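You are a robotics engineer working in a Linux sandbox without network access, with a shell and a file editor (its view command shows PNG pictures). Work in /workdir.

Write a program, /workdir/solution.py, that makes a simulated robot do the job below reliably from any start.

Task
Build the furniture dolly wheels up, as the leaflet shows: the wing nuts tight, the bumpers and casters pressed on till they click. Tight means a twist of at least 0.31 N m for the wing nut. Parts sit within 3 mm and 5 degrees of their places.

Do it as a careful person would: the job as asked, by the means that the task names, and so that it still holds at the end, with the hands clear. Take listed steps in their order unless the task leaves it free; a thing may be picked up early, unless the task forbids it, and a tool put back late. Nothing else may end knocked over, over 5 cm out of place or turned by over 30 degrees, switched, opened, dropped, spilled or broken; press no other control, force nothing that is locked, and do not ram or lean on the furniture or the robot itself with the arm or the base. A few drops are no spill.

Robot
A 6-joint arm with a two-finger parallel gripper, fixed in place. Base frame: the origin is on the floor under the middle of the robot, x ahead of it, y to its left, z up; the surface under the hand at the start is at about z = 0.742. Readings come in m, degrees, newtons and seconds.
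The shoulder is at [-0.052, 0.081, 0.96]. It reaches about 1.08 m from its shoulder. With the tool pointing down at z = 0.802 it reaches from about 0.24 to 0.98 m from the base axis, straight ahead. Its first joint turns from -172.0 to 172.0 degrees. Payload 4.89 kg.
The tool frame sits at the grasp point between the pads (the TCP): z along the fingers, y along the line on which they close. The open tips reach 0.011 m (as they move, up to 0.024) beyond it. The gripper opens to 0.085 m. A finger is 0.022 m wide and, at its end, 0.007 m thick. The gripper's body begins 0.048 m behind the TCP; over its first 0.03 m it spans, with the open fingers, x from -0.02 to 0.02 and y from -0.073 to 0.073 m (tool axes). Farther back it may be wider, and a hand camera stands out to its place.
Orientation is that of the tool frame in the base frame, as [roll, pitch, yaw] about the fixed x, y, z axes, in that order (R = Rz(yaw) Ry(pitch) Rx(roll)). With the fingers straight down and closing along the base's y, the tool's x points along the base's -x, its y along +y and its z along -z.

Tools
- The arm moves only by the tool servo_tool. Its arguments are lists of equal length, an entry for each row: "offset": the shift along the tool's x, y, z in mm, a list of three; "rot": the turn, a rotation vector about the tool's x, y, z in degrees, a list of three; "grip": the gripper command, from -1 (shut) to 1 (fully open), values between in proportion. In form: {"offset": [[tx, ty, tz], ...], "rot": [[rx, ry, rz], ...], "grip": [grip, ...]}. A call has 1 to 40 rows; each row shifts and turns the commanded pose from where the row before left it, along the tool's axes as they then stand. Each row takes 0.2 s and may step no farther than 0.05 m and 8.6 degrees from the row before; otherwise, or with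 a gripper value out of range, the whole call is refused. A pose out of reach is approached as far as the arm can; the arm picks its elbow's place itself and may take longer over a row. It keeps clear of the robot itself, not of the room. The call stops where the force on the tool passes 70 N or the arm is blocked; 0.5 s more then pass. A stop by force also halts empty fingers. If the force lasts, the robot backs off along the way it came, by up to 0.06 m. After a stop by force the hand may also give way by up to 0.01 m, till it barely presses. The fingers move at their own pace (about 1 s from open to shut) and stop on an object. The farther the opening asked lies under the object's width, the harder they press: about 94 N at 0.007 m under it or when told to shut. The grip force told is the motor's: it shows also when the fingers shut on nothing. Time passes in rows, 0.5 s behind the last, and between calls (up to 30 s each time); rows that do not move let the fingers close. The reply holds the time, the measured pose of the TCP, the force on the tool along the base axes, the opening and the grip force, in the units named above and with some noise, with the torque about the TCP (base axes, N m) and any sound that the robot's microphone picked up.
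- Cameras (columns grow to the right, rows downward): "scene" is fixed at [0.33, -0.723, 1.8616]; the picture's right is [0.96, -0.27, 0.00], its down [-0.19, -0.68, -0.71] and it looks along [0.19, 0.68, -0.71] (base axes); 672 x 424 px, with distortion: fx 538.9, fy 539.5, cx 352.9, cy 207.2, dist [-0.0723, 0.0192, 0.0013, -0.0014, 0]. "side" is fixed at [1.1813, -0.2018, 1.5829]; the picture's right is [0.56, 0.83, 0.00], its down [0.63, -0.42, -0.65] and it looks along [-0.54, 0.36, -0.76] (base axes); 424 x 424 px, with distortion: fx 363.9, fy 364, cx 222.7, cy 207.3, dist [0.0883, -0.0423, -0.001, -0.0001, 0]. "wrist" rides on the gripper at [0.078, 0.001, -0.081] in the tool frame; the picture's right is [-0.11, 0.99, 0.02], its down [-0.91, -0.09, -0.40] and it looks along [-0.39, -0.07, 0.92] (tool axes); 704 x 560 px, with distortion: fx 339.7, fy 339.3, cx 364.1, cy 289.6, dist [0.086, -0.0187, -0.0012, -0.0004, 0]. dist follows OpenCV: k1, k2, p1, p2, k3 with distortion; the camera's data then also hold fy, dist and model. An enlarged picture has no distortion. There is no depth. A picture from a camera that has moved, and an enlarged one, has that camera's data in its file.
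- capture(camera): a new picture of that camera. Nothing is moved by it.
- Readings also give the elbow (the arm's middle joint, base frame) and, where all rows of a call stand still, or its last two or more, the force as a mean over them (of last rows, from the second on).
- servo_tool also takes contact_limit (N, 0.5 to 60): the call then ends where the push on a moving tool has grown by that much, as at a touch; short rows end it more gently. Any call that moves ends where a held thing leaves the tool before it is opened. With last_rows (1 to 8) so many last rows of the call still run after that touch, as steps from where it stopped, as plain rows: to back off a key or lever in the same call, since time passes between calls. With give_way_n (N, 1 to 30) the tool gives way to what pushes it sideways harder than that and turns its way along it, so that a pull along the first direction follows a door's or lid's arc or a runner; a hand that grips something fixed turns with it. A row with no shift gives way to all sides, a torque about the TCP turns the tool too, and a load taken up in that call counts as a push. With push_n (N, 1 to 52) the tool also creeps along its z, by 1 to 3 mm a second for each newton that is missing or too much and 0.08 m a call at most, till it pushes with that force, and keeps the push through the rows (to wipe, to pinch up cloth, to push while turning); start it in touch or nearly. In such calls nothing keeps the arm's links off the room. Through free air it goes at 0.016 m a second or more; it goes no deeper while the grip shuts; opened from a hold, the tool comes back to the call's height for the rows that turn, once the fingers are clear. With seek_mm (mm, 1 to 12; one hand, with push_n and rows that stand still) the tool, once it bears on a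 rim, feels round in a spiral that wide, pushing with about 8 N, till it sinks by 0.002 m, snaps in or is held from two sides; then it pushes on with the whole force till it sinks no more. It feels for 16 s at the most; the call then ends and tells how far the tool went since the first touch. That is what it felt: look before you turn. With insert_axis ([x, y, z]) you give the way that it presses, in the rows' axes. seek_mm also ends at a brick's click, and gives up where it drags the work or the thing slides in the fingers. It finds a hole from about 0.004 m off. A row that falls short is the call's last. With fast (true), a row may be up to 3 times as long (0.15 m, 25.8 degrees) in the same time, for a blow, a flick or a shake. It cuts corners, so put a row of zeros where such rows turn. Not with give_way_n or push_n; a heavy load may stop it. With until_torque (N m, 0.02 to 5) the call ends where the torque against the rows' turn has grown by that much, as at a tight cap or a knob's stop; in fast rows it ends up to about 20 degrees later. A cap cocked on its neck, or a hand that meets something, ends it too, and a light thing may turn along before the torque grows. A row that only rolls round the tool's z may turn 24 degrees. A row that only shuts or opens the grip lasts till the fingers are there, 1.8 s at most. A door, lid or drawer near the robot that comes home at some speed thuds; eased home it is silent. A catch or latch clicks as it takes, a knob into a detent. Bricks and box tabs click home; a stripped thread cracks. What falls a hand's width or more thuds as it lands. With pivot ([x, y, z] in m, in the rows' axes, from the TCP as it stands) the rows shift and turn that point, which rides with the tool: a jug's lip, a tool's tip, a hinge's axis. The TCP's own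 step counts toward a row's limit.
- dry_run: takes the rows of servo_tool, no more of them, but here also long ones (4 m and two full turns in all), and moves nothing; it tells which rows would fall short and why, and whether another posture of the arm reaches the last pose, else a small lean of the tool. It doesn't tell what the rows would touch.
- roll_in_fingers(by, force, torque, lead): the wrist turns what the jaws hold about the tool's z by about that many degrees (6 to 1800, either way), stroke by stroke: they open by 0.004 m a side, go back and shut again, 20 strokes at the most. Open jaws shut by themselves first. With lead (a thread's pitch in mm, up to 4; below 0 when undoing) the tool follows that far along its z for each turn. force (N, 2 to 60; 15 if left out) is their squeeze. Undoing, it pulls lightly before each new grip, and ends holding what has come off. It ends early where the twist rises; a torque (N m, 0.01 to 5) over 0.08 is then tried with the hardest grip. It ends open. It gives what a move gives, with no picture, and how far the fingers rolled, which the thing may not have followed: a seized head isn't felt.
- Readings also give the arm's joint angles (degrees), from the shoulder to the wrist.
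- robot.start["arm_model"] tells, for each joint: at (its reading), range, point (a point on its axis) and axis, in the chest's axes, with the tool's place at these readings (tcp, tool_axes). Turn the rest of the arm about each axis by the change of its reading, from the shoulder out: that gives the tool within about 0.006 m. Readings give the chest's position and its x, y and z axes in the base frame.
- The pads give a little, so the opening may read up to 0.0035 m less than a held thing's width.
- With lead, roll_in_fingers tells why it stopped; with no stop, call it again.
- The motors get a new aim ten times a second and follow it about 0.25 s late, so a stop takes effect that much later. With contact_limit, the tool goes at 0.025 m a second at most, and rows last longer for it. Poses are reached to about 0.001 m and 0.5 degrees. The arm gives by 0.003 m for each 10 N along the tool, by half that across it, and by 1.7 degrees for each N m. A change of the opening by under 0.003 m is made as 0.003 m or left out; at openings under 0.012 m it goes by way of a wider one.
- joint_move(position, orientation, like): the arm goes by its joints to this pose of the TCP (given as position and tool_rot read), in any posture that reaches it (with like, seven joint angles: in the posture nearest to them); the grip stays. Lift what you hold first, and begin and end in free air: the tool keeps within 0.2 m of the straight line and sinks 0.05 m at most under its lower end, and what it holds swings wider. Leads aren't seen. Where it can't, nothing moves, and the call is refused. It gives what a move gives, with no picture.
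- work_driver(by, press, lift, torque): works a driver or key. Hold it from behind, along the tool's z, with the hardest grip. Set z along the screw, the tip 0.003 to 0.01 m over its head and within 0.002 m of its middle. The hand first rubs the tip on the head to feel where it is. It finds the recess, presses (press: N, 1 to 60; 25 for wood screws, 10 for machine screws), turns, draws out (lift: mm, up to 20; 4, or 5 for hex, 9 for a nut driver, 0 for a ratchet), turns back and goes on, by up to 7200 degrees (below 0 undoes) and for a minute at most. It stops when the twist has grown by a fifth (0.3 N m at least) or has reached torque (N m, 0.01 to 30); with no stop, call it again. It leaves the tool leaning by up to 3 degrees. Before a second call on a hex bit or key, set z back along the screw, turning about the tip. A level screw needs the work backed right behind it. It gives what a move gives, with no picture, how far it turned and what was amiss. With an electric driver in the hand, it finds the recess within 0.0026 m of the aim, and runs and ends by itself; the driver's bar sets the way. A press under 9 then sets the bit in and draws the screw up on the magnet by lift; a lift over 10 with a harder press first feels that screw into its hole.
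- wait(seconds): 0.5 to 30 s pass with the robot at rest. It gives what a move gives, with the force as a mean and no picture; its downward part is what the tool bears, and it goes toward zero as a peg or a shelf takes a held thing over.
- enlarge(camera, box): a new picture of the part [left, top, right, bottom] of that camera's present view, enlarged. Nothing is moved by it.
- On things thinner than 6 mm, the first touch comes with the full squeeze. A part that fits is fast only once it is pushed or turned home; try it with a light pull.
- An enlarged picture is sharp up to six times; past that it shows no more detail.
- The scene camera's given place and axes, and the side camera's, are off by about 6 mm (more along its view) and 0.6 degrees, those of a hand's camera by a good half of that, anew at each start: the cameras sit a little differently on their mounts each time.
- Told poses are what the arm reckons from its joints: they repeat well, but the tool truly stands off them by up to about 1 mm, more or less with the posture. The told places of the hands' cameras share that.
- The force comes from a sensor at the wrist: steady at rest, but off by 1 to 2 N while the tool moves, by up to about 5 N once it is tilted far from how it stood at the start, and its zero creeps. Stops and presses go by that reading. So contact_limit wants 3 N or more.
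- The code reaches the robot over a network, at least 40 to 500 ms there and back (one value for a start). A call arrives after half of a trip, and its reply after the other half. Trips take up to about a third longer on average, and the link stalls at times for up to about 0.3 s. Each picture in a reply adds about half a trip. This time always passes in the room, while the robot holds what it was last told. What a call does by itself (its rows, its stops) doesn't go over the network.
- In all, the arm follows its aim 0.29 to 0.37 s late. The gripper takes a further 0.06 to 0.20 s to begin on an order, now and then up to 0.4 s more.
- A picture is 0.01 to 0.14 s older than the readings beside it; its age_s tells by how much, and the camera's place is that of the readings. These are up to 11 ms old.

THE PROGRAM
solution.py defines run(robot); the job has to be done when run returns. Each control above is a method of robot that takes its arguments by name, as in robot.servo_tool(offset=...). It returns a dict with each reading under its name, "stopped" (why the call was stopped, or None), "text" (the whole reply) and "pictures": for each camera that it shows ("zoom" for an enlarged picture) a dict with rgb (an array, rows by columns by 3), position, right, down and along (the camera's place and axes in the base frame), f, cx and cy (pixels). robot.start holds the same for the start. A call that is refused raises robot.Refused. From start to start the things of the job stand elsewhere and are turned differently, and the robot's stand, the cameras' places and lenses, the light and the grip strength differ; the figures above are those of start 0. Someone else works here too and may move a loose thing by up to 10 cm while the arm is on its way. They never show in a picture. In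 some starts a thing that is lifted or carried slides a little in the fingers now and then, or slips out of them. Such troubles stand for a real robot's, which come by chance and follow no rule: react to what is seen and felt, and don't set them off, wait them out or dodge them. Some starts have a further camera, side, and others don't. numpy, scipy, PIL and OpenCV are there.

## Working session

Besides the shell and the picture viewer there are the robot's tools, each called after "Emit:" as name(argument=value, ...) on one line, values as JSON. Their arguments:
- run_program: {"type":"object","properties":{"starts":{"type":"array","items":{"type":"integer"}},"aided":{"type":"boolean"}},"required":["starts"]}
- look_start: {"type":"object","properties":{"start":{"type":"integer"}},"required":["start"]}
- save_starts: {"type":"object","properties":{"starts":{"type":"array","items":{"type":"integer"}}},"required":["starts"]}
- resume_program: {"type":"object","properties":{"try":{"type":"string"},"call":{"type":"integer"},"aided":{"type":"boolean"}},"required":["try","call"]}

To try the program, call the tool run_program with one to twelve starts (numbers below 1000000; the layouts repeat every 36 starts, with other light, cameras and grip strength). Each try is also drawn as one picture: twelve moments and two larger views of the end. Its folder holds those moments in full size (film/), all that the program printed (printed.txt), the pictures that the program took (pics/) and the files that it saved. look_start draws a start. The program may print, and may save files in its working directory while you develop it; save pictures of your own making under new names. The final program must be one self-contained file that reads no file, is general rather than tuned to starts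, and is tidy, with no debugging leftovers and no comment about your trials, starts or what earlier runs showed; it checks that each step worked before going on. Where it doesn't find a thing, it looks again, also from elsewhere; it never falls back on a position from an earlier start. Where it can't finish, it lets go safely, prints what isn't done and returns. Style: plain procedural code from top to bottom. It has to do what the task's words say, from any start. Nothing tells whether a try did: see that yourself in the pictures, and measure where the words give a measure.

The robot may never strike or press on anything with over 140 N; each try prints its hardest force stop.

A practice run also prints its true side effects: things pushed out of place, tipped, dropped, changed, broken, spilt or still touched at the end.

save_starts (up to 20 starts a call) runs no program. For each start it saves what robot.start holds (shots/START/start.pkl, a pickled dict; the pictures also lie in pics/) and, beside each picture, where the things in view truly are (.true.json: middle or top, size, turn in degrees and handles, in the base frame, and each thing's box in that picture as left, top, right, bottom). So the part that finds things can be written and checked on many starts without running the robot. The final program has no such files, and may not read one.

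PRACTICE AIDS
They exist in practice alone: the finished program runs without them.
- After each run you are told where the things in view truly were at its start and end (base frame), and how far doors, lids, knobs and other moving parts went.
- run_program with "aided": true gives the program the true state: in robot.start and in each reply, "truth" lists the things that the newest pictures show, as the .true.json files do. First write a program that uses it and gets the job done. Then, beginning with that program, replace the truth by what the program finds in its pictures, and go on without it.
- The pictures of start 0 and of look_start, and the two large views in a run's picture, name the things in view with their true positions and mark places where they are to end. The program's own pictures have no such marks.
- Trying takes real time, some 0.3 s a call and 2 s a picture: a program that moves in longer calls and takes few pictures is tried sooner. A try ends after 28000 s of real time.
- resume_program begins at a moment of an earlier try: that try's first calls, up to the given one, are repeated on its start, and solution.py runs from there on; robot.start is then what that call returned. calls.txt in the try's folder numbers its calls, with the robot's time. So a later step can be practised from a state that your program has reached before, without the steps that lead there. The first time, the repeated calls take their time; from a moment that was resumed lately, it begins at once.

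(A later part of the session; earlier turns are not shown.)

```bash
cd /workdir && cat src/g_plan.py
```

```text
# ---------------------------------------------------------------- keeping clear of things

def obstacles(skip=None):
    """Points all over everything known, but for one loose part."""
    return np.vstack([cloud(name, T) for name, T in things(skip)])


def hand_boxes(opening):
    """The hand, with its camera and some room to spare behind the fingers, as boxes in the tool frame."""
    x, y, z = at(arm["mount"])
    return finger_boxes(opening) + [(-22, 22, -45, 45, -80, -46), (-44, 44, -46, 46, -305, -75),
                                    (30, x + 34, y - 22, y + 22, -155, z + 8), (-70, -30, -26, 26, -145, -78)]


def clearance(T, opening, others, load=False, floor=0.0):
    """How far the hand and wrist (and their load, if asked) stay from the other things and from a floor over the table."""
    if not in_reach(T):
        return -99.0
    boxes, held = np.array(hand_boxes(opening), float), load and arm["held"]
    low, high = boxes[:, 0::2], boxes[:, 1::2]
    (swing, _, _, _), (out, up) = posture(T)
    joints = apply(shift(*arm["base"]) @ rz(swing), [(out, 0, up), (out, arm["aside"] / 2, up), (out, arm["aside"], up)])
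    carried = cloud(held["kind"], T @ held["grip"]) if held else joints
    lowest = min(joints[0, 2] - WRIST, carried[:, 2].min(), np.minimum(low * T[2, :3], high * T[2, :3]).sum(1).min() + T[2, 3])
    least = min(40.0, lowest - world["level"] - floor)
    points = others[others[:, 2] > lowest - least]
    least = min(least, norm(points[points[:, 2] > joints[0, 2] - WRIST - 40, None] - joints, axis=2).min(initial=999) - WRIST)
    local = apply(inv(T), points)
    local = local[((local > low.min(0) - least) & (local < high.max(0) + least)).all(1), None]
    least = min(least, norm(np.maximum(np.maximum(low - local, local - high), 0), axis=2).min(initial=999))
    if held:
        near = points[((points > carried.min(0) - least) & (points < carried.max(0) + least)).all(1)]
        least = min(least, shapes[held["kind"]]["tree"].query(apply(inv(T @ held["grip"]), near))[0].min(initial=999) - 2)
    return least


def drawn_in(T, distance):
    """T brought toward the robot by a distance, and further if it is out of reach."""
    inward = -unit((at(T) - arm["base"]) * [1, 1, 0])
    poses = [shift(*(distance + more) * inward) @ T for more in range(0, 300, 5)]
    return next((P for P in poses if in_reach(P)), poses[0])


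def route(A, B, others):
    """The lowest way from A to B that clears the things, as a list of stops; or None.

    Between its ends it stays higher than loose parts reach, as they may have been moved.
    """
    here, there = (clearance(end, arm["gap"], others, True) for end in (A, B))
    ends = (A, min(0.7 * here, here - 2)), (B, max(0.7 * there, 0))

    def free(T, wanted):
        close = [room for end, room in ends if apart(at(T), at(end)) < 15 and norm((T - end)[:3, :3]) < 0.1]
        floor = 0 if min(apart(at(T), at(A)), apart(at(T), at(B))) < 40 else 28
        return clearance(T, arm["gap"], others, True, floor) > min([wanted] + close)

    ways = sorted(itertools.product((0, 120), (0, 120), (-999, 0, 25, 55, 90, 140, 220, 320)), key=lambda w: sum(w[:2]) + max(w[2], -1))
    for wanted, (inward, then, rise) in itertools.product((14, 5), ways):
        height = min(max(A[2, 3], B[2, 3]) + rise, max(A[2, 3], B[2, 3], world["level"] + 400))
        first, last = (raised(T, max(0, height - T[2, 3])) for T in (A, B))
        stops = [drawn_in(first, 0), drawn_in(first, inward), drawn_in(last, then), drawn_in(last, 0), B]
        stops = [T for before, T in zip([A] + stops, stops) if norm(T - before) > 1e-6] or [B]
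        if all(free(T, wanted) for before, stop in zip([A] + stops, stops) for T in path(before, stop, 15, 5)):
            return stops
    return None


def travel(T):
    stops = route(arm["aim"], T, obstacles())
    if stops is None:
        log("no route", clearance(arm["aim"], arm["gap"], obstacles(), True), clearance(T, arm["gap"], obstacles(), True))  #D
        raise Setback("the hand has no free way")
    go(*stops)


def backed(T, distance):
    return T @ shift(0, 0, -distance)


def elbow_room(T, opening, others):
    """The room round the fingers at T and on the way there; they may come close to what lies under them."""
    here = clearance(T, opening, others)
    if here < 0.3 or not in_reach(raised(T, 30)):
        return -1.0
    return min([here + 4] + [clearance(P, opening, others) for P in (raised(T, 5), raised(T, 25), backed(T, 30), backed(T, HOVER))])


def awkwardness(T):
    """A cost that grows as the hand leans and as its camera is turned away from the robot's side."""
    (_, pitch, side, roll), _ = posture(T)
    return between(T[:3, 2], -UP) / 10 + (roll / 110) ** 2 + (side / 45) ** 4


# ---------------------------------------------------------------- choosing a grip

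def pinch(point, heading, tilt, width, past):
    """A grip whose fingertips reach past a point."""
    return backed(hand(point, heading, tilt), tip_depth(width) - past)


def low_pinch(point, heading, tilt, width):
    """A grip on an upright line through point; the pads' lowest corner comes down to that point's height."""
    side, corner = np.copysign(1, tilt), min(11.0, 1.5 / np.tan(np.radians(abs(tilt)) + 1e-6))
    return hand(apply(shift(*point) @ rz(heading), [-side * corner, 0, 0]), heading, tilt) @ shift(-11 * side, 0, -tip_depth(width))


def lies_flat(part):
    """Whether a washer lies on a top, with no room for the fingertips under its rim."""
    return part["kind"] == "washer" and part["T"][2, 3] - ground(at(part["T"])) < 4


def grips(part):
    """The ways to take a part: (tool pose in the part's frame, width, cost, whether it can be fitted so)."""
    kind, s, product = part["kind"], world["scale"], itertools.product
    around, tilts = range(0, 360, 15), (0, 12, -12, 24, -24, 36, 44)
    if kind == "bumper":
        return [(low_pinch([0, 0, 3], heading, tilt, 44 * s), 44 * s, 0, True) for heading, tilt in product(around, tilts)]
    if kind == "batten":
        sides = ((0, 40 * s), (90, 24 * s), (180, 40 * s), (-90, 24 * s))
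        return [(turned(low_pinch([x, 0, 5], heading, tilt, width), [roll, 0, 0], 12 * s * UP), width, abs(x) / 15, roll == 0)
                for (roll, width), x, heading, tilt in product(sides, (0, 25, -25, 60, -60), (0, 180), tilts)]
    if lies_flat(part):    # upright pads climb over it; their corners do not
        return [(low_pinch([0, 0, 0.6], heading, tilt, 30 * s), 30 * s, (36 - abs(tilt)) / 5, True)
                for heading, tilt in product(around, (36, -36, 20, -20, 8))]
    if kind == "washer":
        return [(pinch([0, 0, 0], heading, tilt, 30 * s, 4), 30 * s, 0, True) for heading, tilt in product(around, tilts)]
    if kind == "nut":
        by_hub = [(low_pinch([0, 0, 2.5], heading + skew, tilt, 19 * s), 19 * s, abs(skew) / 10, tilt == 0)
                  for heading, skew, tilt in product((0, 180), (0, 18, -18), tilts)]
        by_wings = [(low_pinch([0, 0, 9 * s], heading, tilt, 42 * s), 42 * s, 1, False)
                    for heading, tilt in product((90, -90), tilts)]
        return by_hub + by_wings
    by_fork = [(pinch(np.array([5, 0, 28]) * s, heading, tilt, 28 * s, 10), 28 * s, abs(tilt) / 5, True)
               for heading, tilt in product((0, 180), (0, 20, -20, 40, -40, -65))]
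    on_side = [rx(-90 * side) @ rz(90 * side) for side in (1, -1)]    # z: the side that lies up; x: along the stem
    slants = ((0, 18), (0, 8), (180, 12), (180, 24), (180, 36), (180, 44))
    by_disc = [(side @ rx(lean) @ pinch([0.5 + abs(lean) / 13, 0, 0], heading, tilt, 32 * s, 7 - abs(lean) / 10), 32 * s,
                abs(lean) / 10, False)
               for side, lean, (heading, tilt) in product(on_side, (0, 13, -13, 26, -26), slants)]
    by_stem = [(side @ rx(lean) @ pinch([14 + 0.3 * tilt * (heading == 0), 0, 0], heading, tilt, 10 * s, 5), 10 * s, 2, False)
               for side, lean, (heading, tilt) in product(on_side, (0, 15, -15, 30, -30, 42, -42), slants + ((0, 30),))]
    by_wheel = [(shift(*np.array(AXLE) * s) @ ry(skew) @ side @ pinch([0, 0, 0], heading, tilt, 50 * s, 8), 50 * s,
                 abs(skew - 15) / 20, heading == 0)
                for side, skew, heading, tilt in product(on_side, (-5, 10, 25, 38), (0, 180), tilts)]
    return by_fork if abs(part["T"][2, 1]) < 0.7 else by_disc + by_stem + by_wheel


def rough_grips(part):
    """Level pinches across whatever a part offers as it lies; they only serve to move it."""
    points, found = apply(part["T"], shapes[part["kind"]]["points"]), []
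    for heading in bearing(part["T"][:3, 0]) + np.arange(0, 360, 10):
        local = apply(rz(-heading), points)
        left, right = (local[side * local[:, 1] > (side * local[:, 1]).max() - 0.7].mean(0) for side in (1, -1))
        width, slant = np.ptp(local[:, 1]), between(left - right, np.array([0, 1, 0]))
        waist = min(left[2], right[2])
        low = max(np.clip(local[:, 2].min() + 1, waist - 6, waist - 4), ground(points.mean(0)) + 0.8)
        for along, tilt in itertools.product((0, 6, -6), (0, 20, -20, 35, -35, -50)) if width < 70 and slant < 25 else ():
            point = apply(rz(heading), [(left[0] + right[0]) / 2 + along, (left[1] + right[1]) / 2, low])
            found.append((inv(part["T"]) @ low_pinch(point, heading, tilt, width), width, 3 + slant / 5 + abs(along) / 2, False))
    return found


def free_spots(part):
    """Rest poses for a part on bare bits of the table that the hand reaches with ease."""
    kind, others, spots = part["kind"], KDTree(obstacles(part)[:, :2]), []
    poses = rest_poses(kind, np.zeros(3), range(0, 360, 20))
    outlines = np.array([cloud(kind, T)[::15, :2] for T in poses])
    for place in apply(world["bench"], np.mgrid[-600:601:30, -240:241:30, 0:1].reshape(3, -1).T):
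        inside = cv2.pointPolygonTest(world["table"], tuple(place[:2]), True) - 0.7 * shapes[kind]["radius"]
        if 450 < apart(place, arm["base"]) < 850 and inside > 10 and others.query(place[:2])[0] > 30:
            rooms = others.query(outlines + place[:2])[0].min(1)
            cost = apart(place, at(part["T"])) - 15 * np.minimum(rooms, 45).mean() - 2 * min(inside, 60)
            spots.append((cost, len(spots), [shift(*place) @ T for T, room in zip(poses, rooms) if room > 8]))
    return [T for _, _, choice in sorted(spot for spot in spots if spot[2])[:7:3] for T in choice]


def tipped(kind, spots, grip):
    """(pose, cost) just over the spots, tipped where a hand in this grip would lean too far.

    A part that is tipped a little topples back; one that is tipped far has at least been turned part of the way.
    """
    options = []
    for T in spots:
        fingers = (T @ grip)[:3, 2]
        axis = unit(np.cross(fingers, -UP) + 1e-4 * T[:3, 0])
        if kind == "batten":
            axis = T[:3, 0] * np.sign(axis @ T[:3, 0])
        for excess in {max(0, between(fingers, -UP) - limit) for limit in (75, 63, 50, 33)}:
            P = turned(T, excess * axis, centre(kind, T))
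            P = raised(P, cloud(kind, T)[:, 2].min() - cloud(kind, P)[:, 2].min())
            options += [(raised(P, 2 + gap), excess / 6 + max(0, excess - 45) / 2 + gap / 2) for gap in (0, 5, 13, 22)]
    return options


def goals(kind, grip, seat):
    """Where a part may go in this grip: (pose on the deck, cost). A lying caster may be stood up in any free socket."""
    if kind == "batten":
        return [(seat @ rz(yaw), 0) for yaw in (0, 180)]
    if kind == "caster" and grip[2, 2] < -0.99:
        return [(seat, 0)]
    seats = free_seats(kind) if kind == "caster" else [seat]
    return [(T @ rz(yaw), 3 * (apart(at(T), at(seat)) > 1)) for T in seats for yaw in range(0, 360, 10)]


def best_goal(options, grip, opening, others):
    """Of the (pose, cost) options for a part held so, the one that is easiest on the hand (or None), and its cost."""
    best, least = None, np.inf
    for cost, _, T in sorted((cost + awkwardness(T @ grip), k, T) for k, (T, cost) in enumerate(options)):
        if cost >= least:
            break
        room = elbow_room(T @ grip, opening, others)
        if room > 1.5 and cost + max(0, 6 - room) < least:
            best, least = T, cost + max(0, 6 - room)
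    return best, least


def stop_short(kind, grip, width):
    """How far over its seat a part is let go: the fingers may reach below it, and a caster must not click in askew."""
    if kind == "caster":
        return 0.0 if grip[2, 2] < -0.99 else 4.0
    tips = apply(grip, [(x, y * (width / 2 + 7), tip_depth(width)) for x in (11, -11) for y in (1, -1)])
    return max(0.0, 2.0 - tips[:, 2].min())


def plan_move(part, seat=None):
    """How to take a part, and where to: onto the seat, or else to a spot where it can be taken better; or None."""
    kind, others, options, spots = part["kind"], obstacles(part), [], None
    faces = rest_poses(kind, np.zeros(3), [0])
    for (grip, width, cost, fits), spare in itertools.product(grips(part) + rough_grips(part), (14, 7)):
        T, fits = part["T"] @ grip, fits and seat is not None and not part["askew"]
        if T[2, 2] < -0.55 and in_reach(T, 12):
            detour = 0 if fits else 12 + max(0, min(between((face @ grip)[:3, 2], -UP) for face in faces) - 40) / 5
            options.append((cost + awkwardness(T) + detour + 2 * (spare < 14), len(options), grip, width, fits, spare))
    best, weighed = None, 0
    for cost, _, grip, width, fits, spare in sorted(options):
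        if best and (cost >= best["cost"] or weighed > 40):
            break
        room = elbow_room(part["T"] @ grip, width + spare, others)
        cost += 1.5 * max(0, 6 - room) + 10 * sum(norm((part["T"] @ grip - T) * [30, 30, 30, 1]) < 12 for T in world["tried"])
        if room < 1 or best and cost >= best["cost"]:
            continue
        if fits:
            short = stop_short(kind, grip, width)
            ends = [(raised(world["deck"] @ T, short), extra) for T, extra in goals(kind, grip, seat)]
            goal, _ = best_goal(ends, grip, width + 12, others)
            goal = None if goal is None else inv(world["deck"]) @ raised(goal, -short)
        else:
            spots, weighed = spots or free_spots(part), weighed + 1
            goal, effort = best_goal(tipped(kind, spots, grip), grip, width + 12, others)
            cost += max(0, effort - 12)
        if goal is not None and not (best and cost >= best["cost"]):
            best = dict(cost=cost, grip=grip, width=width, opening=width + spare, room=room, seat=goal if fits else None)
    return best
```

```bash
cd /workdir && cat src/h_work.py src/i_main.py
```

```text
# ---------------------------------------------------------------- taking and putting down

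def confirm(part, views):
    """Looks at a part again from where the hand is; with earlier views its height and lean are fitted too."""
    kind, name = part["kind"], shown(part["kind"], part["T"])
    pivot = centre(name, part["T"])
    yaws = {"batten": (0, 1, -1), "nut": (0, 10, -10), "caster": (0, 6, -6)}.get(kind, (0,))
    if views:
        view = screened(look(cloud(name, part["T"]), 6), pivot, shapes[name]["radius"], things(part))
        T, _ = fit(shapes[name], part["T"], views + [view], (3, 3, 3, 3, 3, 5), 2.5)
        if abs(centre(name, T)[2] - pivot[2]) < 3.5 and between(T[2, :3], part["T"][2, :3]) < 4:
            T, _ = fit(shapes[name], part["T"], [view], (3, 3, 0, 0, 0, 5))
        score = agreement(shapes[name], T, [view])
    else:
        T, score, view = pin_down(name, [turned(part["T"], UP * yaw, pivot) for yaw in yaws], 10, things(part))
        score = agreement(shapes[name], T, [view])
    if kind == "bumper":
        over, better = fit(shapes[kind], upturned(kind, T), [view], (3, 3, 0, 0, 0, 0), 1)
        if better > max(score + 0.08, LIKELY):
            part.update(T=over, askew=over[2, 2] < 0.999)
            raise Setback("the bumper lies the other way up")
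    log("confirm", kind, at(T) - at(part["T"]), rotvec(T @ inv(part["T"])), score)  #D
    if score < LIKELY:
        lose(part)
        raise Setback("the %s is not where it was seen" % kind)
    if kind in ("bumper", "washer"):
        T = T @ rz(-bearing((inv(part["T"]) @ T)[:3, 0]))
    part.update(T=T, score=max(score, part["score"]))
    return views + [view]


def pick(part, plan):
    """Brings the open fingers round a part, looking at it twice on the way, shuts them and lifts it."""
    kind, grip, width = part["kind"], plan["grip"], plan["width"]
    travel(backed(part["T"] @ grip, HOVER))
    set_fingers(plan["opening"])
    views = confirm(part, [])
    above = apply(inv(grip), shapes[kind]["cloud"])[:, 2].min()
    go(backed(part["T"] @ grip, min(HOVER - 20, tip_depth(width) - above + 12)))
    confirm(part, views)
    if elbow_room(part["T"] @ grip, plan["opening"], obstacles(part)) < 0.3:
        raise Setback("there is no room for the fingers")
    lose(part)
    flat = lies_flat(part)
    touched = feel(part["T"] @ grip, 6, 5) or flat and feel(raised(arm["aim"], -6), 4, 1.5)
    if touched and norm(at(arm["T"]) - at(part["T"] @ grip)) > 2.5 + flat:
        raise Setback("the fingers met something beside the %s" % kind)
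    if flat:    # the pads have to bear on the top as they shut, and a hard squeeze flips the washer out
        send([raised(arm["aim"], -3)] * 3, loaded=True)
        set_fingers(width + 1, loaded=True)
    set_fingers(width - 3.3 if flat else width - 6 if kind == "washer" else 0, loaded=flat)
    log("gripped", kind, arm["gap"], width, arm["squeeze"], at(arm["T"]) - at(part["T"] @ grip))  #D
    if not (2 if plan["seat"] is None and kind != "washer" else width - 4) < arm["gap"] < width + 3:
        raise Setback("the fingers did not shut on the %s" % kind)
    shape, view = shapes[shown(kind, part["T"])], look(cloud(kind, part["T"]), 6)
    T = shift(*view["tool"][:3, 1] * (inv(grip) - inv(view["tool"]) @ part["T"])[1, 3]) @ part["T"]
    lean, skews = (3, (0, 9, -9, 18, -18)) if kind == "caster" or part["askew"] else (0, (0,))
    T, score = max((fit(shape, turned(T, UP * skew, at(T)), [view], (2, 2, 0, lean, lean, 5)) for skew in skews),
                   key=lambda result: result[1])
    seen, score = fit(shape, T, [view], (3, 1, 3, 3, 5, 5), axes=view["tool"])
    log("in hand", at(T) - at(part["T"]), rotvec(T @ inv(part["T"])), at(seen) - at(T), rotvec(seen @ inv(T)), score)  #D
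    if score < LIKELY:
        plan["seat"] = None
    arm["held"] = dict(part, grip=inv(view["tool"]) @ T, seen=inv(view["tool"]) @ seen, score=score, swing=0,
                       width=width, least=width - 5 if kind == "washer" else 1)
    if part["askew"] and feel(raised(arm["aim"], 15), 6):
        let_go()
        raise Setback("the %s is caught" % kind)
    del world["lost"]
    go(raised(view["tool"], 22 + STEM * (shown(kind, T) != kind or part["askew"])), step=15)
    if flat:
        check_grip()


def swung(angle):
    """A caster turned about its axle; held by the wheel, its fork hangs so."""
    return turned(np.eye(4), [0, angle, 0], shapes["caster"]["middle"])


def check_grip():
    """Sees whether the held part has slid in the fingers, and follows it."""
    held = arm["held"]
    kind, shape = held["kind"], shapes[held["kind"]]
    by_wheel = kind == "caster" and held["width"] > 40
    view = look(cloud(kind, arm["T"] @ held["grip"]), 10 + 10 * by_wheel)
    view["screens"] = view["screens"][:1]
    tool, slack, pads = view["tool"], (3, 1, 3, 3, 5, 5), [0, 0, tip_depth(held["width"]) - 6]

    def best(starts):
        return max((fit(shape, start, [view], slack, 2.5, tool) for start in starts), key=lambda result: result[1])

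    swings = [swung(angle) for angle in (range(-40, 41, 4) if by_wheel else [0])]
    T, score = best(tool @ held["seen"] @ swing for swing in swings)
    if score < held["score"] - 0.12:
        other, _ = best(tool @ shift(x, 0, z) @ turned(held["seen"], [0, pitch, 0], pads) for x, z, pitch in
                        itertools.product((0, 3, -3, 6, -6, 10, -10), (0, 4, 8, -4), (0, 9, -9, 20, -20)))
        T, score = max(best(other @ swing for swing in swings), (T, score + 0.03), key=lambda result: result[1])
    # The distance from the lens is the least sure measure; take it so that the slide is the most nearly downward.
    ray, moved = unit(centre(kind, T) - at(eye_of(view))), centre(kind, T) - centre(kind, tool @ held["seen"])
    doubt = 40 / shape["radius"]
    seen = inv(tool) @ shift(*-ray * np.clip(moved[:2] @ ray[:2] / (ray[:2] @ ray[:2]), -doubt, doubt)) @ T
    if kind in ("bumper", "washer"):
        seen = seen @ rz(-bearing((inv(held["seen"]) @ seen)[:3, 0]))
    if by_wheel:
        held["swing"] = rotvec(inv(held["seen"]) @ seen)[1]
        seen = seen @ swung(-held["swing"])
    slide = seen @ inv(held["seen"])
    log("check grip", at(seen) - at(held["seen"]), rotvec(slide), score, arm["gap"], held["swing"])  #D
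    if score < LIKELY or abs(arm["gap"] - held["width"]) > 4.5:
        raise slipped() if arm["squeeze"] < 2 else Setback("the %s has turned in the fingers" % kind)
    if norm(centre(kind, seen) - centre(kind, held["seen"])) > 0.7 or norm(rotvec(slide)) > (0.4 if kind == "batten" else 2):
        held.update(grip=slide @ held["grip"], seen=seen)


def let_go():
    """Opens the fingers and backs out."""
    held, arm["held"] = arm["held"], None
    set_fingers(held["width"] + 12)
    go(backed(arm["aim"], HOVER))


def put_aside():
    """Lays the held part on a free spot and looks how it has come to lie."""
    held = arm["held"]
    kind, grip = held["kind"], inv(held["grip"])
    spots = free_spots(dict(held, T=arm["T"] @ held["grip"]))
    goal, _ = best_goal(tipped(kind, spots, grip), grip, held["width"] + 12, obstacles())
    if goal is None:
        raise Setback("there is no room to lay the %s down" % kind)
    log("aside", at(inv(world["deck"]) @ goal), goal[2, :3], posture(goal @ grip)[0])  #D
    travel(raised(goal, 30) @ grip)
    feel(raised(goal, -2.5) @ grip, 4, 4)
    let_go()
    look_round(kind, at(goal), 80)


# ---------------------------------------------------------------- fitting the parts

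def free_seats(kind):
    """The places that still lack this kind of part, as poses on the deck."""
    seats = [shift(*np.array(place) * world["scale"]) for place in SEATS[kind]]
    return [seat for seat in seats if not any(name == kind and apart(at(T), at(seat)) < 5 for name, T in world["built"])]


def check_deck():
    """Fits the dolly to what the camera sees from here; tells whether it is still about where it was."""
    view = screened(look(), at(world["deck"]), 300, [(part["kind"], part["T"]) for part in world["loose"]])
    T, score = fit(shapes["dolly"], world["deck"], [view], (3, 3, 1, 0.4, 0.4, 1.5), 5)
    moved, near = T @ inv(world["deck"]), np.r_[at(arm["T"])[:2], world["level"] + BATTEN_TOP]
    log("check deck", apply(moved, near) - near, rotvec(moved), score)  #D
    if score > 0.6:    # the deck lies flat: what the fit lifts or tilts is the arm's error
        world["deck"] = shift(*(apply(moved, near) - near)[:2], 0) @ turned(world["deck"], rotvec(moved) * UP, near)
    return score > 0.6


def find_deck_again():
    travel(hand(at(world["deck"]) + [0, 0, 400], outward(at(world["deck"]))))
    guesses = [world["deck"] @ rz(yaw) for yaw in range(-60, 61, 2)]
    found = [pin_down("dolly", [T @ rz(yaw / 2) for yaw in range(-3, 4)], 15)
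             for T in search(shapes["dolly"], guesses, look(), 160) + [world["deck"]]]
    T, score, _ = max(found, key=lambda result: result[1])
    log("deck again", at(T) - at(world["deck"]), score)  #D
    if score < 0.6:
        raise Setback("the deck is not to be seen")
    world["deck"] = T


def line_up(seat):
    """Carries the held part over a seat, and measures the pin, bolts or socket that it is to go on."""
    held = arm["held"]
    kind, s = held["kind"], world["scale"]
    name, doubt = {"bumper": ("pin", 2.5), "caster": ("socket", 6)}.get(kind, ("bolt", 2.5))
    marks = [shift(seat[0, 3] + x * s, seat[1, 3], 0) for x in ((BOLT[0], -BOLT[0]) if kind == "batten" else (0,))]
    for again in (False, True):
        if again:
            find_deck_again()
        above, others = raised(world["deck"] @ seat, ENTRY[kind] * s + 20) @ inv(held["grip"]), obstacles()
        ahead = rz(bearing(above[:3, 1]) - 90)
        stands = [shift(*apply(ahead, way)) @ above for way in
                  ((0, 0, 0), (30, 0, 5), (0, 45, 10), (0, -45, 10), (55, 0, 30), (0, 55, 60), (0, -55, 60), (0, 0, 70))]
        stands = [T for T in stands if clearance(T, arm["gap"], others, load=True) > 8] or [above]
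        points = np.vstack([cloud(name, world["deck"] @ mark @ shift(4 * x, 4 * y, 0)) for mark in marks for x, y in CORNERS])
        travel(max(stands, key=lambda T: in_sight(sight(T), points).mean()))
        check_grip()
        if not check_deck() and not again:
            continue
        found = [pin_down(name, [world["deck"] @ mark], doubt + 0.5) for mark in marks]
        ways = [at(T) - at(world["deck"] @ mark) for mark, (T, score, _) in zip(marks, found) if score > LIKELY]
        log("marks", [(at(T) - at(world["deck"] @ mark)).round(1).tolist() + [round(float(score), 2)] for mark, (T, score, _) in zip(marks, found)])  #D
        if ways and norm(np.mean(ways, axis=0)) < doubt:
            world["deck"] = shift(*np.mean(ways, axis=0)) @ world["deck"]
            return


def wiggle(home, radius):
    """Bears lightly on the held part and moves it in a small circle over its home, so that it finds its way."""
    middle = raised(home, arm["T"][2, 3] - home[2, 3] - 2)
    send([shift(*apply(rz(angle), [radius, 0, 0])) @ middle for angle in range(0, 451, 30)] + [middle] * 2, loaded=True)


def slide_on(seat):
    """Lowers the held part onto a seat, as far as it goes without force."""
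    held = arm["held"]
    kind, entry = held["kind"], ENTRY[held["kind"]] * world["scale"]
    for attempt in range(3):
        line_up(seat)
        T, short = world["deck"] @ seat, stop_short(kind, inv(held["grip"]), held["width"])
        home = T @ inv(held["grip"])
        over = shift(*apply(T, -entry * UP) - apply(T @ swung(held["swing"]), -entry * UP)) @ home
        go(raised(over, entry + 18), raised(over, entry + 4))
        if held["swing"]:    # the stem's tip goes into the socket's mouth, and the caster is righted about it
            feel(raised(over, entry - 3), 8)
            log("tip in", at(arm["T"]) - at(over), arm["force"])  #D
            feel(raised(home, entry - 4), 10)
            log("righted", at(arm["T"]) - at(home), arm["force"])  #D
        for radius in (0, 0.9, 1.8):
            if radius:
                wiggle(home, radius)
            feel(raised(home, short - 1), 8 if kind in ("batten", "caster") else 5, 4 if kind == "batten" else 2)
            left = arm["T"][2, 3] - home[2, 3]
            log("slid on", at(arm["T"]) - at(home), entry, short, arm["force"])  #D
            if left < (entry - 2 + 0.4 * (attempt + radius) if kind == "nut" else short + 2.5):
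                return
        go(raised(arm["aim"], entry + 18 - left))
    raise Setback("the %s does not go on" % kind)


def press():
    """Presses straight down, harder and harder, till it has clicked, and eases off again."""
    start = T = arm["aim"]
    send([start] * 3, loaded=True)
    zero = arm["force"]
    for wanted in (22, 34, 46, 54, 60, 64, 67):
        force = arm["force"] - zero
        T = shift(*0.15 * force[:2], -0.42 * (wanted - force[2])) @ T
        if arm["clicked"] or send(path(arm["aim"], T, 4) + [T] * 3, loaded=True)["stopped"]:
            break
        log("press", wanted, arm["force"] - zero, at(arm["T"]) - at(start), arm["clicked"])  #D
    go(placed(start, at(arm["T"])), step=8, loaded=True)


def press_bumper(T):
    """Presses on a bumper that sits on its pin, with the shut fingertips."""
    top = hand(at(T) + (16 * world["scale"] + tip_depth(0)) * UP, outward(at(T)))
    set_fingers(0)
    go(raised(top, 20))
    if feel(raised(top, -4), 5):
        press()


def press_caster(T):
    """Takes a caster that stands loose in its socket by the fork, turns it along the batten and presses it home."""
    s = world["scale"]
    home = placed(world["deck"], at(T))
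    by_fork = [pinch(np.array([5, 0, 28]) * s, heading, 0, 28 * s, 10) for heading in (0, 180)]
    grip = min(by_fork, key=lambda G: max(abs(wrist_roll(P @ G)) for P in (T, home)))
    travel(backed(T @ grip, HOVER))
    set_fingers(28 * s + 16)
    if feel(T @ grip, 6, 5) and norm(at(arm["T"]) - at(T @ grip)) > 2.5:
        raise Setback("the fingers met something beside the caster")
    set_fingers(0)
    if not -4 < arm["gap"] - 28 * s < 3:
        raise Setback("the fingers did not shut on the caster")
    rough = wrist_roll(T @ grip) - wrist_roll(home @ grip)
    angle = rough + wrap(rotvec(home @ grip @ inv(arm["aim"]))[2] - rough)
    send([turned(arm["aim"], a * UP, at(T)) for a in np.linspace(0, angle, int(abs(angle) / 7) + 2)])
    press()
    set_fingers(28 * s + 16)


def wrist_roll(T):
    return posture(T)[0][3]


def rolled(T, roll):
    return T @ rz(roll - wrist_roll(T))


def roll_rows(roll):
    """Rows that only roll the wrist, to this angle."""
    way = roll - wrist_roll(arm["aim"])
    return [arm["aim"] @ rz(angle) for angle in np.linspace(0, way, int(abs(way) / 23) + 2)[1:]]


def start_thread():
    """Turns the held nut, lightly pressed, about the bolt, so that the thread takes it."""
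    start, axis = raised(arm["aim"], -2), at(arm["T"] @ arm["held"]["grip"])
    way = min(165 - wrist_roll(start), 200)
    angles = np.linspace(0, way, int(abs(way) / 7) + 2)
    send([raised(turned(start, -UP * angle, axis), -angle / 270) for angle in angles], loaded=True, until_torque=0.3)
    log("thread", way, start[2, 3] + 2 - arm["T"][2, 3], arm["force"], arm["twist"])  #D


def screw_down(T, seat):
    """Spins a started nut down, with the fingers as a loose fork round its wings, and tightens it."""
    s = world["scale"]
    fork, wide = 19 * s + 4, 42 * s + 10
    low = hand(at(world["deck"] @ seat) + (tip_depth(fork) + 4 * s) * UP, bearing(T[:3, 0]))
    low = rolled(low, max(wrap(wrist_roll(low) + 101, 180) - 101, -160))
    go(raised(low, 45))
    set_fingers(wide)
    if feel(low, 6, 5):
        raise Setback("the fingers met something beside the nut")
    set_fingers(fork)
    for _ in range(18):
        if "torque" in (send(roll_rows(30), until_torque=0.2)["stopped"] or ""):
            tight = tighten()
            set_fingers(wide)
            return tight
        log("stroke", at(arm["T"]) - at(low), arm["force"], arm["twist"], arm["gap"], wrist_roll(arm["T"]))  #D
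        rows = [arm["aim"]] + roll_rows(-160) + [rolled(low, -160)] * 2
        send(rows, [wide] * (len(rows) - 1) + [fork])
    set_fingers(wide)
    return False


def tighten():
    """Grips the nut and turns it in small steps till the twist is there, bearing down so that the deck stays put."""
    start = arm["aim"] @ rz(-3)
    send([start] * 3)
    zero, twists = arm["twist"], [0.0]
    set_fingers(0, loaded=True)
    for angle in np.arange(0, min(165 - wrist_roll(start), 120), 3):
        send([raised(start @ rz(angle), -7)] * 3, loaded=True)
        twists.append(arm["twist"] - zero)
        log("tighten", angle, wrist_roll(arm["T"]), at(arm["T"]) - at(start), arm["force"], twists[-1], arm["gap"])  #D
        if min(twists[-2:]) > 1.7 * TIGHT:
            break
    send([arm["T"]] * 2, loaded=True)
    return min(twists[-2:]) > 1.7 * TIGHT


def on_seat(kind, seat):
    """Looks down on a seat; gives the pose of the part that is on it, or None."""
    name, place = shown(kind, seat), at(world["deck"] @ seat)
    travel(hand(place + (shapes[name]["cloud"][:, 2].max() + (130 if kind == "batten" else 60)) * UP, outward(place)))
    set_fingers(OPEN)
    if not check_deck():
        find_deck_again()
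        raise Setback("the deck has moved")
    yaws = {"nut": range(0, 180, 12), "caster": range(0, 360, 10)}.get(kind, [0])
    home = raised(world["deck"] @ seat, {"nut": 4, "caster": 1, "bumper": 1}.get(kind, 0))
    others = [(other, T) for other, T in things() if apart(at(T), at(home)) > 5]
    T, score, view = pin_down(name, [home @ rz(yaw) for yaw in yaws], 6, others)
    if kind == "nut":
        ray = centre(name, T) - at(eye_of(view))
        T = shift(*ray * ((at(home) - at(T))[:2] @ ray[:2]) / (ray[:2] @ ray[:2])) @ T
    if kind in ("nut", "caster"):
        T, score = fit(shapes[name], T, [view], (0.3, 0.3, 3, 1, 1, 5) if kind == "nut" else (3, 3, 0, 5, 5, 5))
    log("on seat", kind, at(T) - at(world["deck"] @ seat), rotvec(inv(home) @ T), score)  #D
    return T if score > LIKELY + 0.05 and apart(at(T), at(home)) < 3 and abs(T[2, 3] - home[2, 3]) < 8 else None


def fasten(kind):
    """Makes the part on the seat in work fast, and lists it as built; tells whether a part was there.

    A caster that has only been stood up in another socket is listed as loose, and so is a bumper that has to come off.
    """
    seat = world["in work"]
    for _ in range(4):
        T = on_seat(kind, seat)
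        if T is None:
            return False
        if apart(at(seat), at(free_seats(kind)[0])) > 1:
            return bool(add_part(kind, T, 1.0))
        fast = {"bumper": arm["clicked"], "caster": arm["clicked"], "nut": world["tight"]}.get(kind, True)
        if fast and T[2, 3] - (world["deck"] @ seat)[2, 3] < 3:
            add_built(kind, placed(inv(world["deck"]) @ T, at(seat)))
            return True
        if kind == "bumper":
            press_bumper(T)
        elif kind == "nut":
            world["tight"] = screw_down(T, seat)
        else:
            press_caster(T)
        go(backed(arm["aim"], HOVER))
    if kind == "bumper" and add_part(kind, upturned(kind, T), 1.0, True):    # upside down, it does not click
        return True
    raise Setback("the %s does not go home" % kind)


# ---------------------------------------------------------------- the job

HIGH_PLACES = [(x * side, y, 480) for side, y in ((1, -110), (-1, 130)) for x in (380, 0, -380)]
LOW_PLACES = [(x * side, y, 350) for side, y in ((1, -90), (-1, 230)) for x in (-500, -250, 0, 250, 500)]
SEARCHES = ((HIGH_PLACES, False), (HIGH_PLACES, True), (LOW_PLACES, False), (LOW_PLACES, True))


def beside(kind, T, gap):
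    """The loose parts that come within gap of a part in this pose, seen from above."""
    tree = KDTree(cloud(kind, T)[:, :2])
    return [part for part in world["loose"] if tree.query(cloud(part["kind"], part["T"])[:, :2])[0].min() < gap]


def next_move(kind, seat):
    """The part to take next and the plan for it: one that is in the way, else one of the kind; looks again for those."""
    for places, thorough in ((None, False),) + SEARCHES:
        if places:
            survey(places, [kind], thorough)
        follow_up(kind, [])
        parts = [part for part in world["loose"] if part["kind"] == kind]
        parts.sort(key=lambda part: (part["T"][2, 2] < 0.98, apart(at(part["T"]), arm["base"])))
        neighbours = [other for part in parts for other in beside(kind, part["T"], 40) if other["kind"] != kind]
        strays = [part for part in beside("deck", world["deck"], 3) if part["T"][2, 3] > world["level"] + 15]
        for part in beside(kind, world["deck"] @ seat, 6) + strays + parts + neighbours:
            plan = plan_move(part, seat if part["kind"] == kind else None)
            log("plan", part["kind"], at(inv(world["deck"]) @ part["T"]).round(), *((plan["width"], plan["room"], plan["cost"], posture(part["T"] @ plan["grip"])[0].round(), plan["seat"] is not None and posture(world["deck"] @ plan["seat"] @ plan["grip"])[0].round()) if plan else [None]))  #D
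            if plan:
                return part, plan
        forget(*parts)
    return None, None


def bring(kind, seat):
    """Takes a part and sets it on the seat; one that lies badly is only moved. Tells whether there was one to take."""
    part, plan = next_move(kind, seat)
    if not plan:
        return False
    world["tried"].append(part["T"] @ plan["grip"])
    pick(part, plan)
    world["tried"].clear()
    if plan["seat"] is None:
        put_aside()
        return True
    world["in work"], world["tight"], arm["clicked"] = plan["seat"], False, False
    slide_on(plan["seat"])
    if kind == "nut":
        start_thread()
    if kind == "caster" and plan["grip"][2, 2] < -0.99:
        press()
    let_go()
    return True


def mount(kind, seat):
    """One attempt to fill a seat. Tells whether there was anything to try."""
    if "lost" in world and "in work" not in world:
        look_round(*world.pop("lost"))
    for part in beside(kind, world["deck"] @ seat, 6):
        if part["kind"] == kind and part["T"][2, 2] > 0.98 and apart(at(part["T"]), at(world["deck"] @ seat)) < 2.5:
            forget(part)
            world["in work"] = seat
    if "in work" not in world and not bring(kind, seat):
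        return False
    if "in work" in world:
        done, seat = fasten(kind), world.pop("in work")
        if not done:
            world.setdefault("lost", (kind, at(world["deck"] @ seat)))
            raise Setback("the %s is not on its place" % kind)
        world.pop("lost", None)
        world["tight"] = arm["clicked"] = False
    return True


def free_hand():
    """After a setback: lays down what is still held and brings the open hand into free air."""
    try:
        if arm["held"]:
            world.pop("in work", None)
            return put_aside()
    except Setback:
        held, arm["held"] = arm["held"], None
        if held:
            feel(placed(arm["aim"], np.r_[at(arm["aim"])[:2], world["level"] + 25]), 4, 5)
            world["lost"] = held["kind"], at(arm["T"] @ held["grip"])
    set_fingers(arm["gap"] + 12, loaded=True)
    if clearance(arm["aim"], OPEN, obstacles(), floor=30) < 30:
        feel(drawn_in(raised(arm["aim"], HOVER), 0), 15, 5)


def explore():
    if not find_deck():
        raise Setback("the deck is not to be seen")
    find_leaflet()
    for places, thorough in SEARCHES[:2]:
        survey(places, list(SEATS), thorough)
    world["table"] = cv2.convexHull(obstacles()[:, :2].astype(np.float32))


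def build():
    for kind in SEATS:
        for _ in range(40):
            if not free_seats(kind):
                break
            checkpoint()  #D
            try:
                if not mount(kind, free_seats(kind)[0]):
                    print("No %s is found that the hand can take." % kind)
                    return
            except Setback as setback:
                print("Trying again: %s." % setback)
                free_hand()
        if free_seats(kind):
            raise Setback("too many attempts with the %ss" % kind)


def run(robot):
    wake(robot)
    try:
        explore()
        build()
    except (Setback, robot.Refused) as setback:
        print("Giving up: %s." % setback)
    try:
        if "deck" in world:
            free_hand()
            travel(lookout(outward(at(world["deck"])), 500, 150))
    except (Setback, robot.Refused) as setback:
        print("The hand stays where it is: %s." % setback)
    left = ["%d x %s" % (count, kind) for kind in SEATS
            if (count := len(SEATS[kind]) - [name for name, _ in world["built"]].count(kind))]
    print("Not done: " + ", ".join(left) + "." if left else "The dolly is built.")
```

```bash
cd /workdir && cat src/d_arm.py debug.py exp/rp.py exp/t12.py
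```

```text
# ---------------------------------------------------------------- the arm

HAND_DOWN = np.diag([-1.0, 1.0, -1.0, 1.0])
OPEN = 85.0
HOVER = 70.0    # the hand looks at a part from this far behind its grip
WRIST = 68.0    # radius of the wrist's housings


def hand(position, heading, tilt=0.0):
    """Tool pose whose camera looks along heading, the fingers swung that way by tilt from straight down."""
    return shift(*position) @ rz(heading) @ ry(-tilt) @ HAND_DOWN


def read_arm_model(start):
    """Link lengths, from the axes of the joints."""
    model = start["arm_model"]
    point, axis = np.array(model["point"]) * 1000, np.array(model["axis"])

    def link(a, b):
        return norm(np.cross(point[b] - point[a], axis[1]))

    wrist = point[5] + axis[1] * ((point[6] - point[5]) @ axis[1])
    wrist = wrist + axis[5] * ((point[6] - wrist) @ axis[5])
    arm.update(base=np.array(start["chest position"]) * 1000 + [point[0][0], point[0][1], point[1][2]],
               upper=link(1, 3), fore=link(3, 4), aside=(wrist - point[0]) @ axis[1],
               neck=norm(np.cross(wrist - point[4], axis[1])), hand=norm(np.array(model["tcp"]) * 1000 - wrist))


def posture(T):
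    """Base turn and the three wrist angles for a tool pose, and the forearm's end (out, up) from the shoulder."""
    z = T[:3, 2]
    wrist = at(T) - arm["hand"] * z - arm["base"]
    swing = np.arctan2(wrist[1], wrist[0]) - np.arcsin(min(1, arm["aside"] / norm(wrist[:2])))
    out, left = np.array([np.cos(swing), np.sin(swing), 0]), np.array([-np.sin(swing), np.cos(swing), 0])
    back = unit(z[2] * out - (z @ out) * UP)
    end = wrist + arm["neck"] * back
    angles = swing, np.arctan2(-back[2], -back @ out), np.arcsin(z @ left), np.arctan2(-back @ T[:3, 1], back @ T[:3, 0])
    return np.degrees(angles), np.array([end @ out, end[2]])


def in_reach(T, spare=8):
    (_, pitch, side, roll), end = posture(T)
    return bool(abs(roll) < 172 and abs(side) < 72 and abs(pitch) < 100 and end[0] > 130
                and norm(end) < arm["upper"] + arm["fore"] - spare)


def path(A, B, step=45.0, twist=7.5):
    """Poses from A to B on a straight line; the wrist angles blend, so none runs past its end."""
    first, last = posture(A)[0], posture(B)[0]
    count = max(1, int(np.ceil(norm(at(B) - at(A)) / step)))
    while True:
        poses = [A]
        for share in np.arange(1, count + 1) / count:
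            swing, pitch, side, roll = first + share * (last - first)
            poses.append(shift(*(at(A) + share * (at(B) - at(A)))) @ rz(swing) @ ry(-pitch) @ rx(side) @ rz(-roll)
                         @ HAND_DOWN)
        widest = max(norm(rotvec(inv(a) @ b)) for a, b in zip(poses, poses[1:]))
        if widest <= twist:
            return poses[1:]
        count = max(count + 1, int(count * widest / twist))


def note(reply):
    T = shift(*np.array(reply["position"]) * 1000)
    T[:3, :3] = Rotation.from_euler("xyz", reply["tool_rot"], degrees=True).as_matrix()
    arm.update(T=T, gap=reply["finger_gap"] * 1000, squeeze=reply["gripper_force"],
               force=np.array(reply.get("mean force", reply["force"])), twist=reply["wrist_torque"][2])
    arm["clicked"] |= any(line.startswith("heard") and ("snap" in line or "click" in line)
                          for line in reply["text"].splitlines())
    arm["clock"] = reply["clock"]  #D
    return reply


def follow_aim(travel, stopped):
    """Rows add to the commanded pose, which the readings only scatter round: keep a running estimate of it."""
    off, twist = at(arm["T"]) - at(arm["aim"]), rotvec(arm["T"] @ inv(arm["aim"]))
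    if stopped or norm(off) > 2.5 or norm(twist) > 1.2:
        arm.update(aim=arm["T"], doubt=np.ones(2))
        return
    doubt = arm["doubt"] + [0.05 + arm["doubt"][1] * (travel / 150) ** 2, 0.02]
    arm["doubt"] = gain = doubt / (doubt + 1)
    arm["aim"] = shift(*gain[0] * off) @ turned(arm["aim"], gain[1] * twist, at(arm["aim"]))


def slipped():
    """Notes that the hand has lost its load, and where."""
    held, arm["held"] = arm["held"], None
    world["lost"] = held["kind"], at(arm["T"] @ held["grip"])
    return Setback("the %s slipped out of the fingers" % held["kind"])


def send(poses, openings=None, loaded=False, **options):
    """Runs the tool through poses, a row each. A loaded tool is held off its commanded pose by what it bears on."""
    openings = openings or [arm["opening"]] * len(poses)
    for k in range(0, len(poses), 40):
        chain = [arm["aim"]] + poses[k:k + 40]
        steps = [inv(a) @ b for a, b in zip(chain, chain[1:])]
        reply = note(arm["robot"].servo_tool(
            offset=[at(s).round(3).tolist() for s in steps], rot=[rotvec(s).round(4).tolist() for s in steps],
            grip=[float(np.clip(2 * o / OPEN - 1, -1, 1)) for o in openings[k:k + 40]], **options))
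        arm.update(aim=chain[-1], opening=openings[k:k + 40][-1])
        extra = [l[:110] for l in reply["text"].split("\n") if not l.startswith(("clock", "position", "tool_rot", "force", "wrist_torque", "finger_gap", "gripper_force", "joint angles", "elbow", "joints allow", "chest", "mean force", "stops so far")) and "as was asked" not in l]  #D
        if extra: log("  !", extra, at(arm["T"]), arm["force"])  #D
        if reply["stopped"] or not loaded:
            follow_aim(norm(at(chain[-1]) - at(chain[0])), reply["stopped"])
        if arm["held"] and (arm["gap"] < arm["held"]["least"] or "left the tool" in (reply["stopped"] or "")):
            raise slipped()
        if reply["stopped"] and not (options or loaded):
            raise Setback("the arm was stopped on its way")
        if reply["stopped"]:
            break
    return reply


def go(*targets, step=45.0, rest=1, **options):
    poses = [arm["aim"]]
    for T in targets:
        poses += path(poses[-1], T, step) + [T] * rest
    return send(poses[1:], **options)


def feel(T, force=6.0, step=2.5):
    """Creeps to T; tells whether it touched something on the way."""
    return bool(go(T, step=step, contact_limit=force)["stopped"])


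def set_fingers(opening, **options):
    return send([arm["aim"]], [min(opening, OPEN)], **options)


def told_pose(picture):
    T = shift(*np.array(picture["position"]) * 1000)
    T[:3, :3] = Rotation.from_matrix(np.c_[picture["right"], picture["down"], picture["along"]]).as_matrix()
    return T


def sight(tool, picture=None):
    """The view that the hand camera has from this tool pose; without a picture it only tells what would show."""
    lens, screens = picture or arm["lens"], [(finger_planes(arm["gap"]), tool)]
    if arm["held"]:
        screens.append((shapes[arm["held"]["kind"]]["planes"], tool @ arm["held"]["grip"]))
    return dict(rgb=lens["rgb"], size=np.array(lens["rgb"].shape[1::-1]), f=lens["f"], blurs={}, screens=screens,
                centre=np.array([lens["cx"], lens["cy"]]) - 0.5, told=tool @ arm["mount"], tool=tool)


def look(points=None, margin=0.0):
    """A view from the hand camera: all of it, or enlarged round the points with a margin in mm."""
    whole = sight(arm["T"])
    size = whole["size"]
    low, high = np.zeros(2), size
    if points is not None:
        points = np.atleast_2d(points)
        uv = pixels(whole, points)
        pad = whole["f"] * margin / np.maximum(apply(inv(eye_of(whole)), points)[:, 2:], 20)
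        low, high = np.clip((uv - pad).min(0), 0, size), np.clip((uv + pad).max(0), 0, size)
        half = size / 2 * np.clip(((high - low) / size).max(), 1 / 6, 1)
        middle = np.clip((low + high) / 2, half, size - half)
        low, high = middle - half, middle + half
    picture = arm["robot"].enlarge(camera="wrist", box=[int(round(v)) for v in (*low, *high)])["pictures"]["zoom"]
    return sight(told_pose(picture) @ inv(arm["mount"]), picture)


def wake(robot):
    for store in (arm, world, shapes):
        store.clear()
    arm.update(robot=robot, eye_fix=np.eye(4), doubt=np.ones(2), held=None, clicked=False)
    world.update({"loose": [], "built": [], "tried": [], "empty": [], "rack score": LIKELY, "tight": False})
    note(robot.start)
    read_arm_model(robot.start)
    lens = robot.start["pictures"].get("wrist") or robot.capture(camera="wrist")["pictures"]["wrist"]
    arm.update(aim=arm["T"], opening=OPEN, lens=lens, mount=inv(arm["T"]) @ told_pose(lens))



import pickle, time, builtins, traceback
RESUME = None
DBG = dict(calls=0, file=None, t0=time.time())
def log(*a):
    np.set_printoptions(precision=1, suppress=True, linewidth=200)
    if DBG["file"] is None: DBG["file"] = open("log.txt", "w")
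    builtins.print("%d %.0fs" % (DBG["calls"], arm.get("clock", 0)), *[round(float(x), 2) if isinstance(x, (float, np.floating)) else x for x in a], flush=True, file=DBG["file"])
def print(*a):
    log("##", *a)
    if not a[0].startswith("Trying"): builtins.print(DBG["calls"], DBG.get("setbacks", 0), a[0][:44], flush=True); return
    DBG["setbacks"] = DBG.get("setbacks", 0) + 1
    if DBG["setbacks"] == LIMIT: raise Setback("debug limit")
LIMIT = 22
class Counted:
    def __init__(s, robot): s.r = robot; s.start = robot.start; s.Refused = robot.Refused
    def __getattr__(s, name):
        def call(**k):
            reply = getattr(s.r, name)(**k); DBG["calls"] += 1
            return reply
        return call
def checkpoint():
    log("checkpoint", "real %.0f cpu %.0f" % (time.time() - DBG["t0"], time.process_time()))
    pickle.dump(dict(arm={k: v for k, v in arm.items() if k != "robot"} | dict(lens=dict(arm["lens"], rgb=np.zeros(arm["lens"]["rgb"].shape[:2] + (0,)))), world=world, calls=DBG["calls"]), open("ck%d.pkl" % DBG["calls"], "wb"))
_run = run
def run(robot):
    global wake, explore
    if RESUME:
        def wake(robot):
            d = pickle.load(open(RESUME, "rb")); arm.update(clicked=False); arm.update(d["arm"], robot=robot); world.update(d["world"]); DBG["calls"] = d["calls"]
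            build_shapes(world["scale"]); upgrade()
        def explore(): pass
    try:
        _run(Counted(robot))
    except Exception:
        log(traceback.format_exc()); raise
    finally:
        checkpoint()

def upgrade():
    for k, v in {"tried": [], "rack score": 0.7, "bench": world["deck"]}.items(): world.setdefault(k, v)
    for p in world["loose"]: p.setdefault("askew", False)
    if "lost" in world and not isinstance(world["lost"], tuple): world["lost"] = next(k for k in SEATS if free_seats(k)), world["lost"]
    world.setdefault("tight", False)
    world.setdefault("empty", [])
    built, world["built"] = world["built"], []
    for k, T in built: add_built(k, T)

DROPS = {}
_travel = travel
def travel(T):
    held = arm["held"]
    rng = DBG.setdefault("rng", np.random.default_rng(int(abs(world["level"]) * 1e6) % 100000))
    if held and DROPS.get(held["kind"], 0) > 0 and rng.random() < 0.6:
        stops = route(arm["aim"], T, obstacles())
        if stops:
            DROPS[held["kind"]] -= 1
            poses = [arm["aim"]]
            for S in stops: poses += path(poses[-1], S) + [S]
            k = max(2, int(len(poses) * rng.random() ** 0.6))
            rows = (poses + poses[-1:] * 2)[1:k + 2]
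            arm["held"] = None
            send(rows, [arm["opening"]] * (len(rows) - 2) + [held["width"] + 8] * 2)
            world["lost"] = held["kind"], at(arm["T"] @ held["grip"])
            log("FORCED", held["kind"], apply(inv(world["deck"]), world["lost"][1]))
            raise Setback("forced drop " + held["kind"])
    _travel(T)
exec(open('/workdir/exp/off.py').read())
import os,re
def log(*a): print(*a)
def picmap(run):
    R=f'/workdir/runs/{run}'
    calls=[int(l.split()[0]) for l in open(R+'/calls.txt') if 'enlarge' in l]
    files=sorted(glob.glob(R+'/pics/*_zoom.png'),key=lambda f:int(os.path.basename(f).split('_')[0]))
    return dict(zip(calls[len(calls)-len(files):],files))
def ck(run,call=10**6):
    cs=sorted(int(re.findall(r'ck(\d+)',f)[0]) for f in glob.glob(f'/workdir/runs/{run}/ck*.pkl')); c=max([c for c in cs if c<=call] or cs[:1])
    d=pickle.load(open(f'/workdir/runs/{run}/ck{c}.pkl','rb')); arm.clear(); world.clear(); arm.update(d['arm']); world.update(d['world']); build_shapes(world['scale']); upgrade(); return c
def picture(run,call):
    f=picmap(run)[call]; p=json.load(open(f[:-3]+'json')); p['rgb']=cv2.imread(f)[...,::-1].copy(); return p
def pview(run,call):
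    p=picture(run,call); return sight(told_pose(p)@inv(arm['mount']),p)
exec(open('/workdir/exp/rp.py').read())
def show(part):
    t=time.time(); kind=part['kind']; plan=plan_move(part,free_seats(kind)[0])
    if not plan: print('none',time.time()-t); return
    g=plan['grip']; goal,c=best_goal(tipped(kind,free_spots(part),g),g,plan['width']+12,obstacles(part))
    print(kind,'w %.0f cost %.1f room %.1f'%(plan['width'],plan['cost'],plan['room']),posture(part['T']@g)[0].round(),'->',posture(goal@g)[0].round(),'tip %.0f gap %.0f'%(between(goal[:3,2],UP),cloud(kind,goal)[:,2].min()-world['level']),'%.0f s'%(time.time()-t))
ck('027_start2',371); arm['gap']=85; arm['held']=None
part=pickle.load(open('/tmp/part.pkl','rb')); world['loose'].append(part); show(part)
T=free_spots(part)[0]
sys.exit()
for roll in (180,90):
    P=T@turned(np.eye(4),[roll,0,0],shapes['batten']['middle']); part['T']=raised(P,world['level']-cloud('batten',P)[:,2].min()); show(part)
for run,c in (('027_start8',263),('027_start7',285)):
    ck(run,c); arm['gap']=85; arm['held']=None
    for part in [p for p in world['loose'] if p['kind']=='bumper']:
        T=part['T']; part.update(T=upturned('bumper',T),askew=True); show(part)
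        P=T@turned(np.eye(4),[90,0,0],shapes['bumper']['middle']); part['T']=raised(P,world['level']-cloud('bumper',P)[:,2].min()); show(part); part['T']=T
for part in [p for p in world['loose'] if p['kind']=='washer'][:1]:
    plan=plan_move(part); print(plan['cost'])
```

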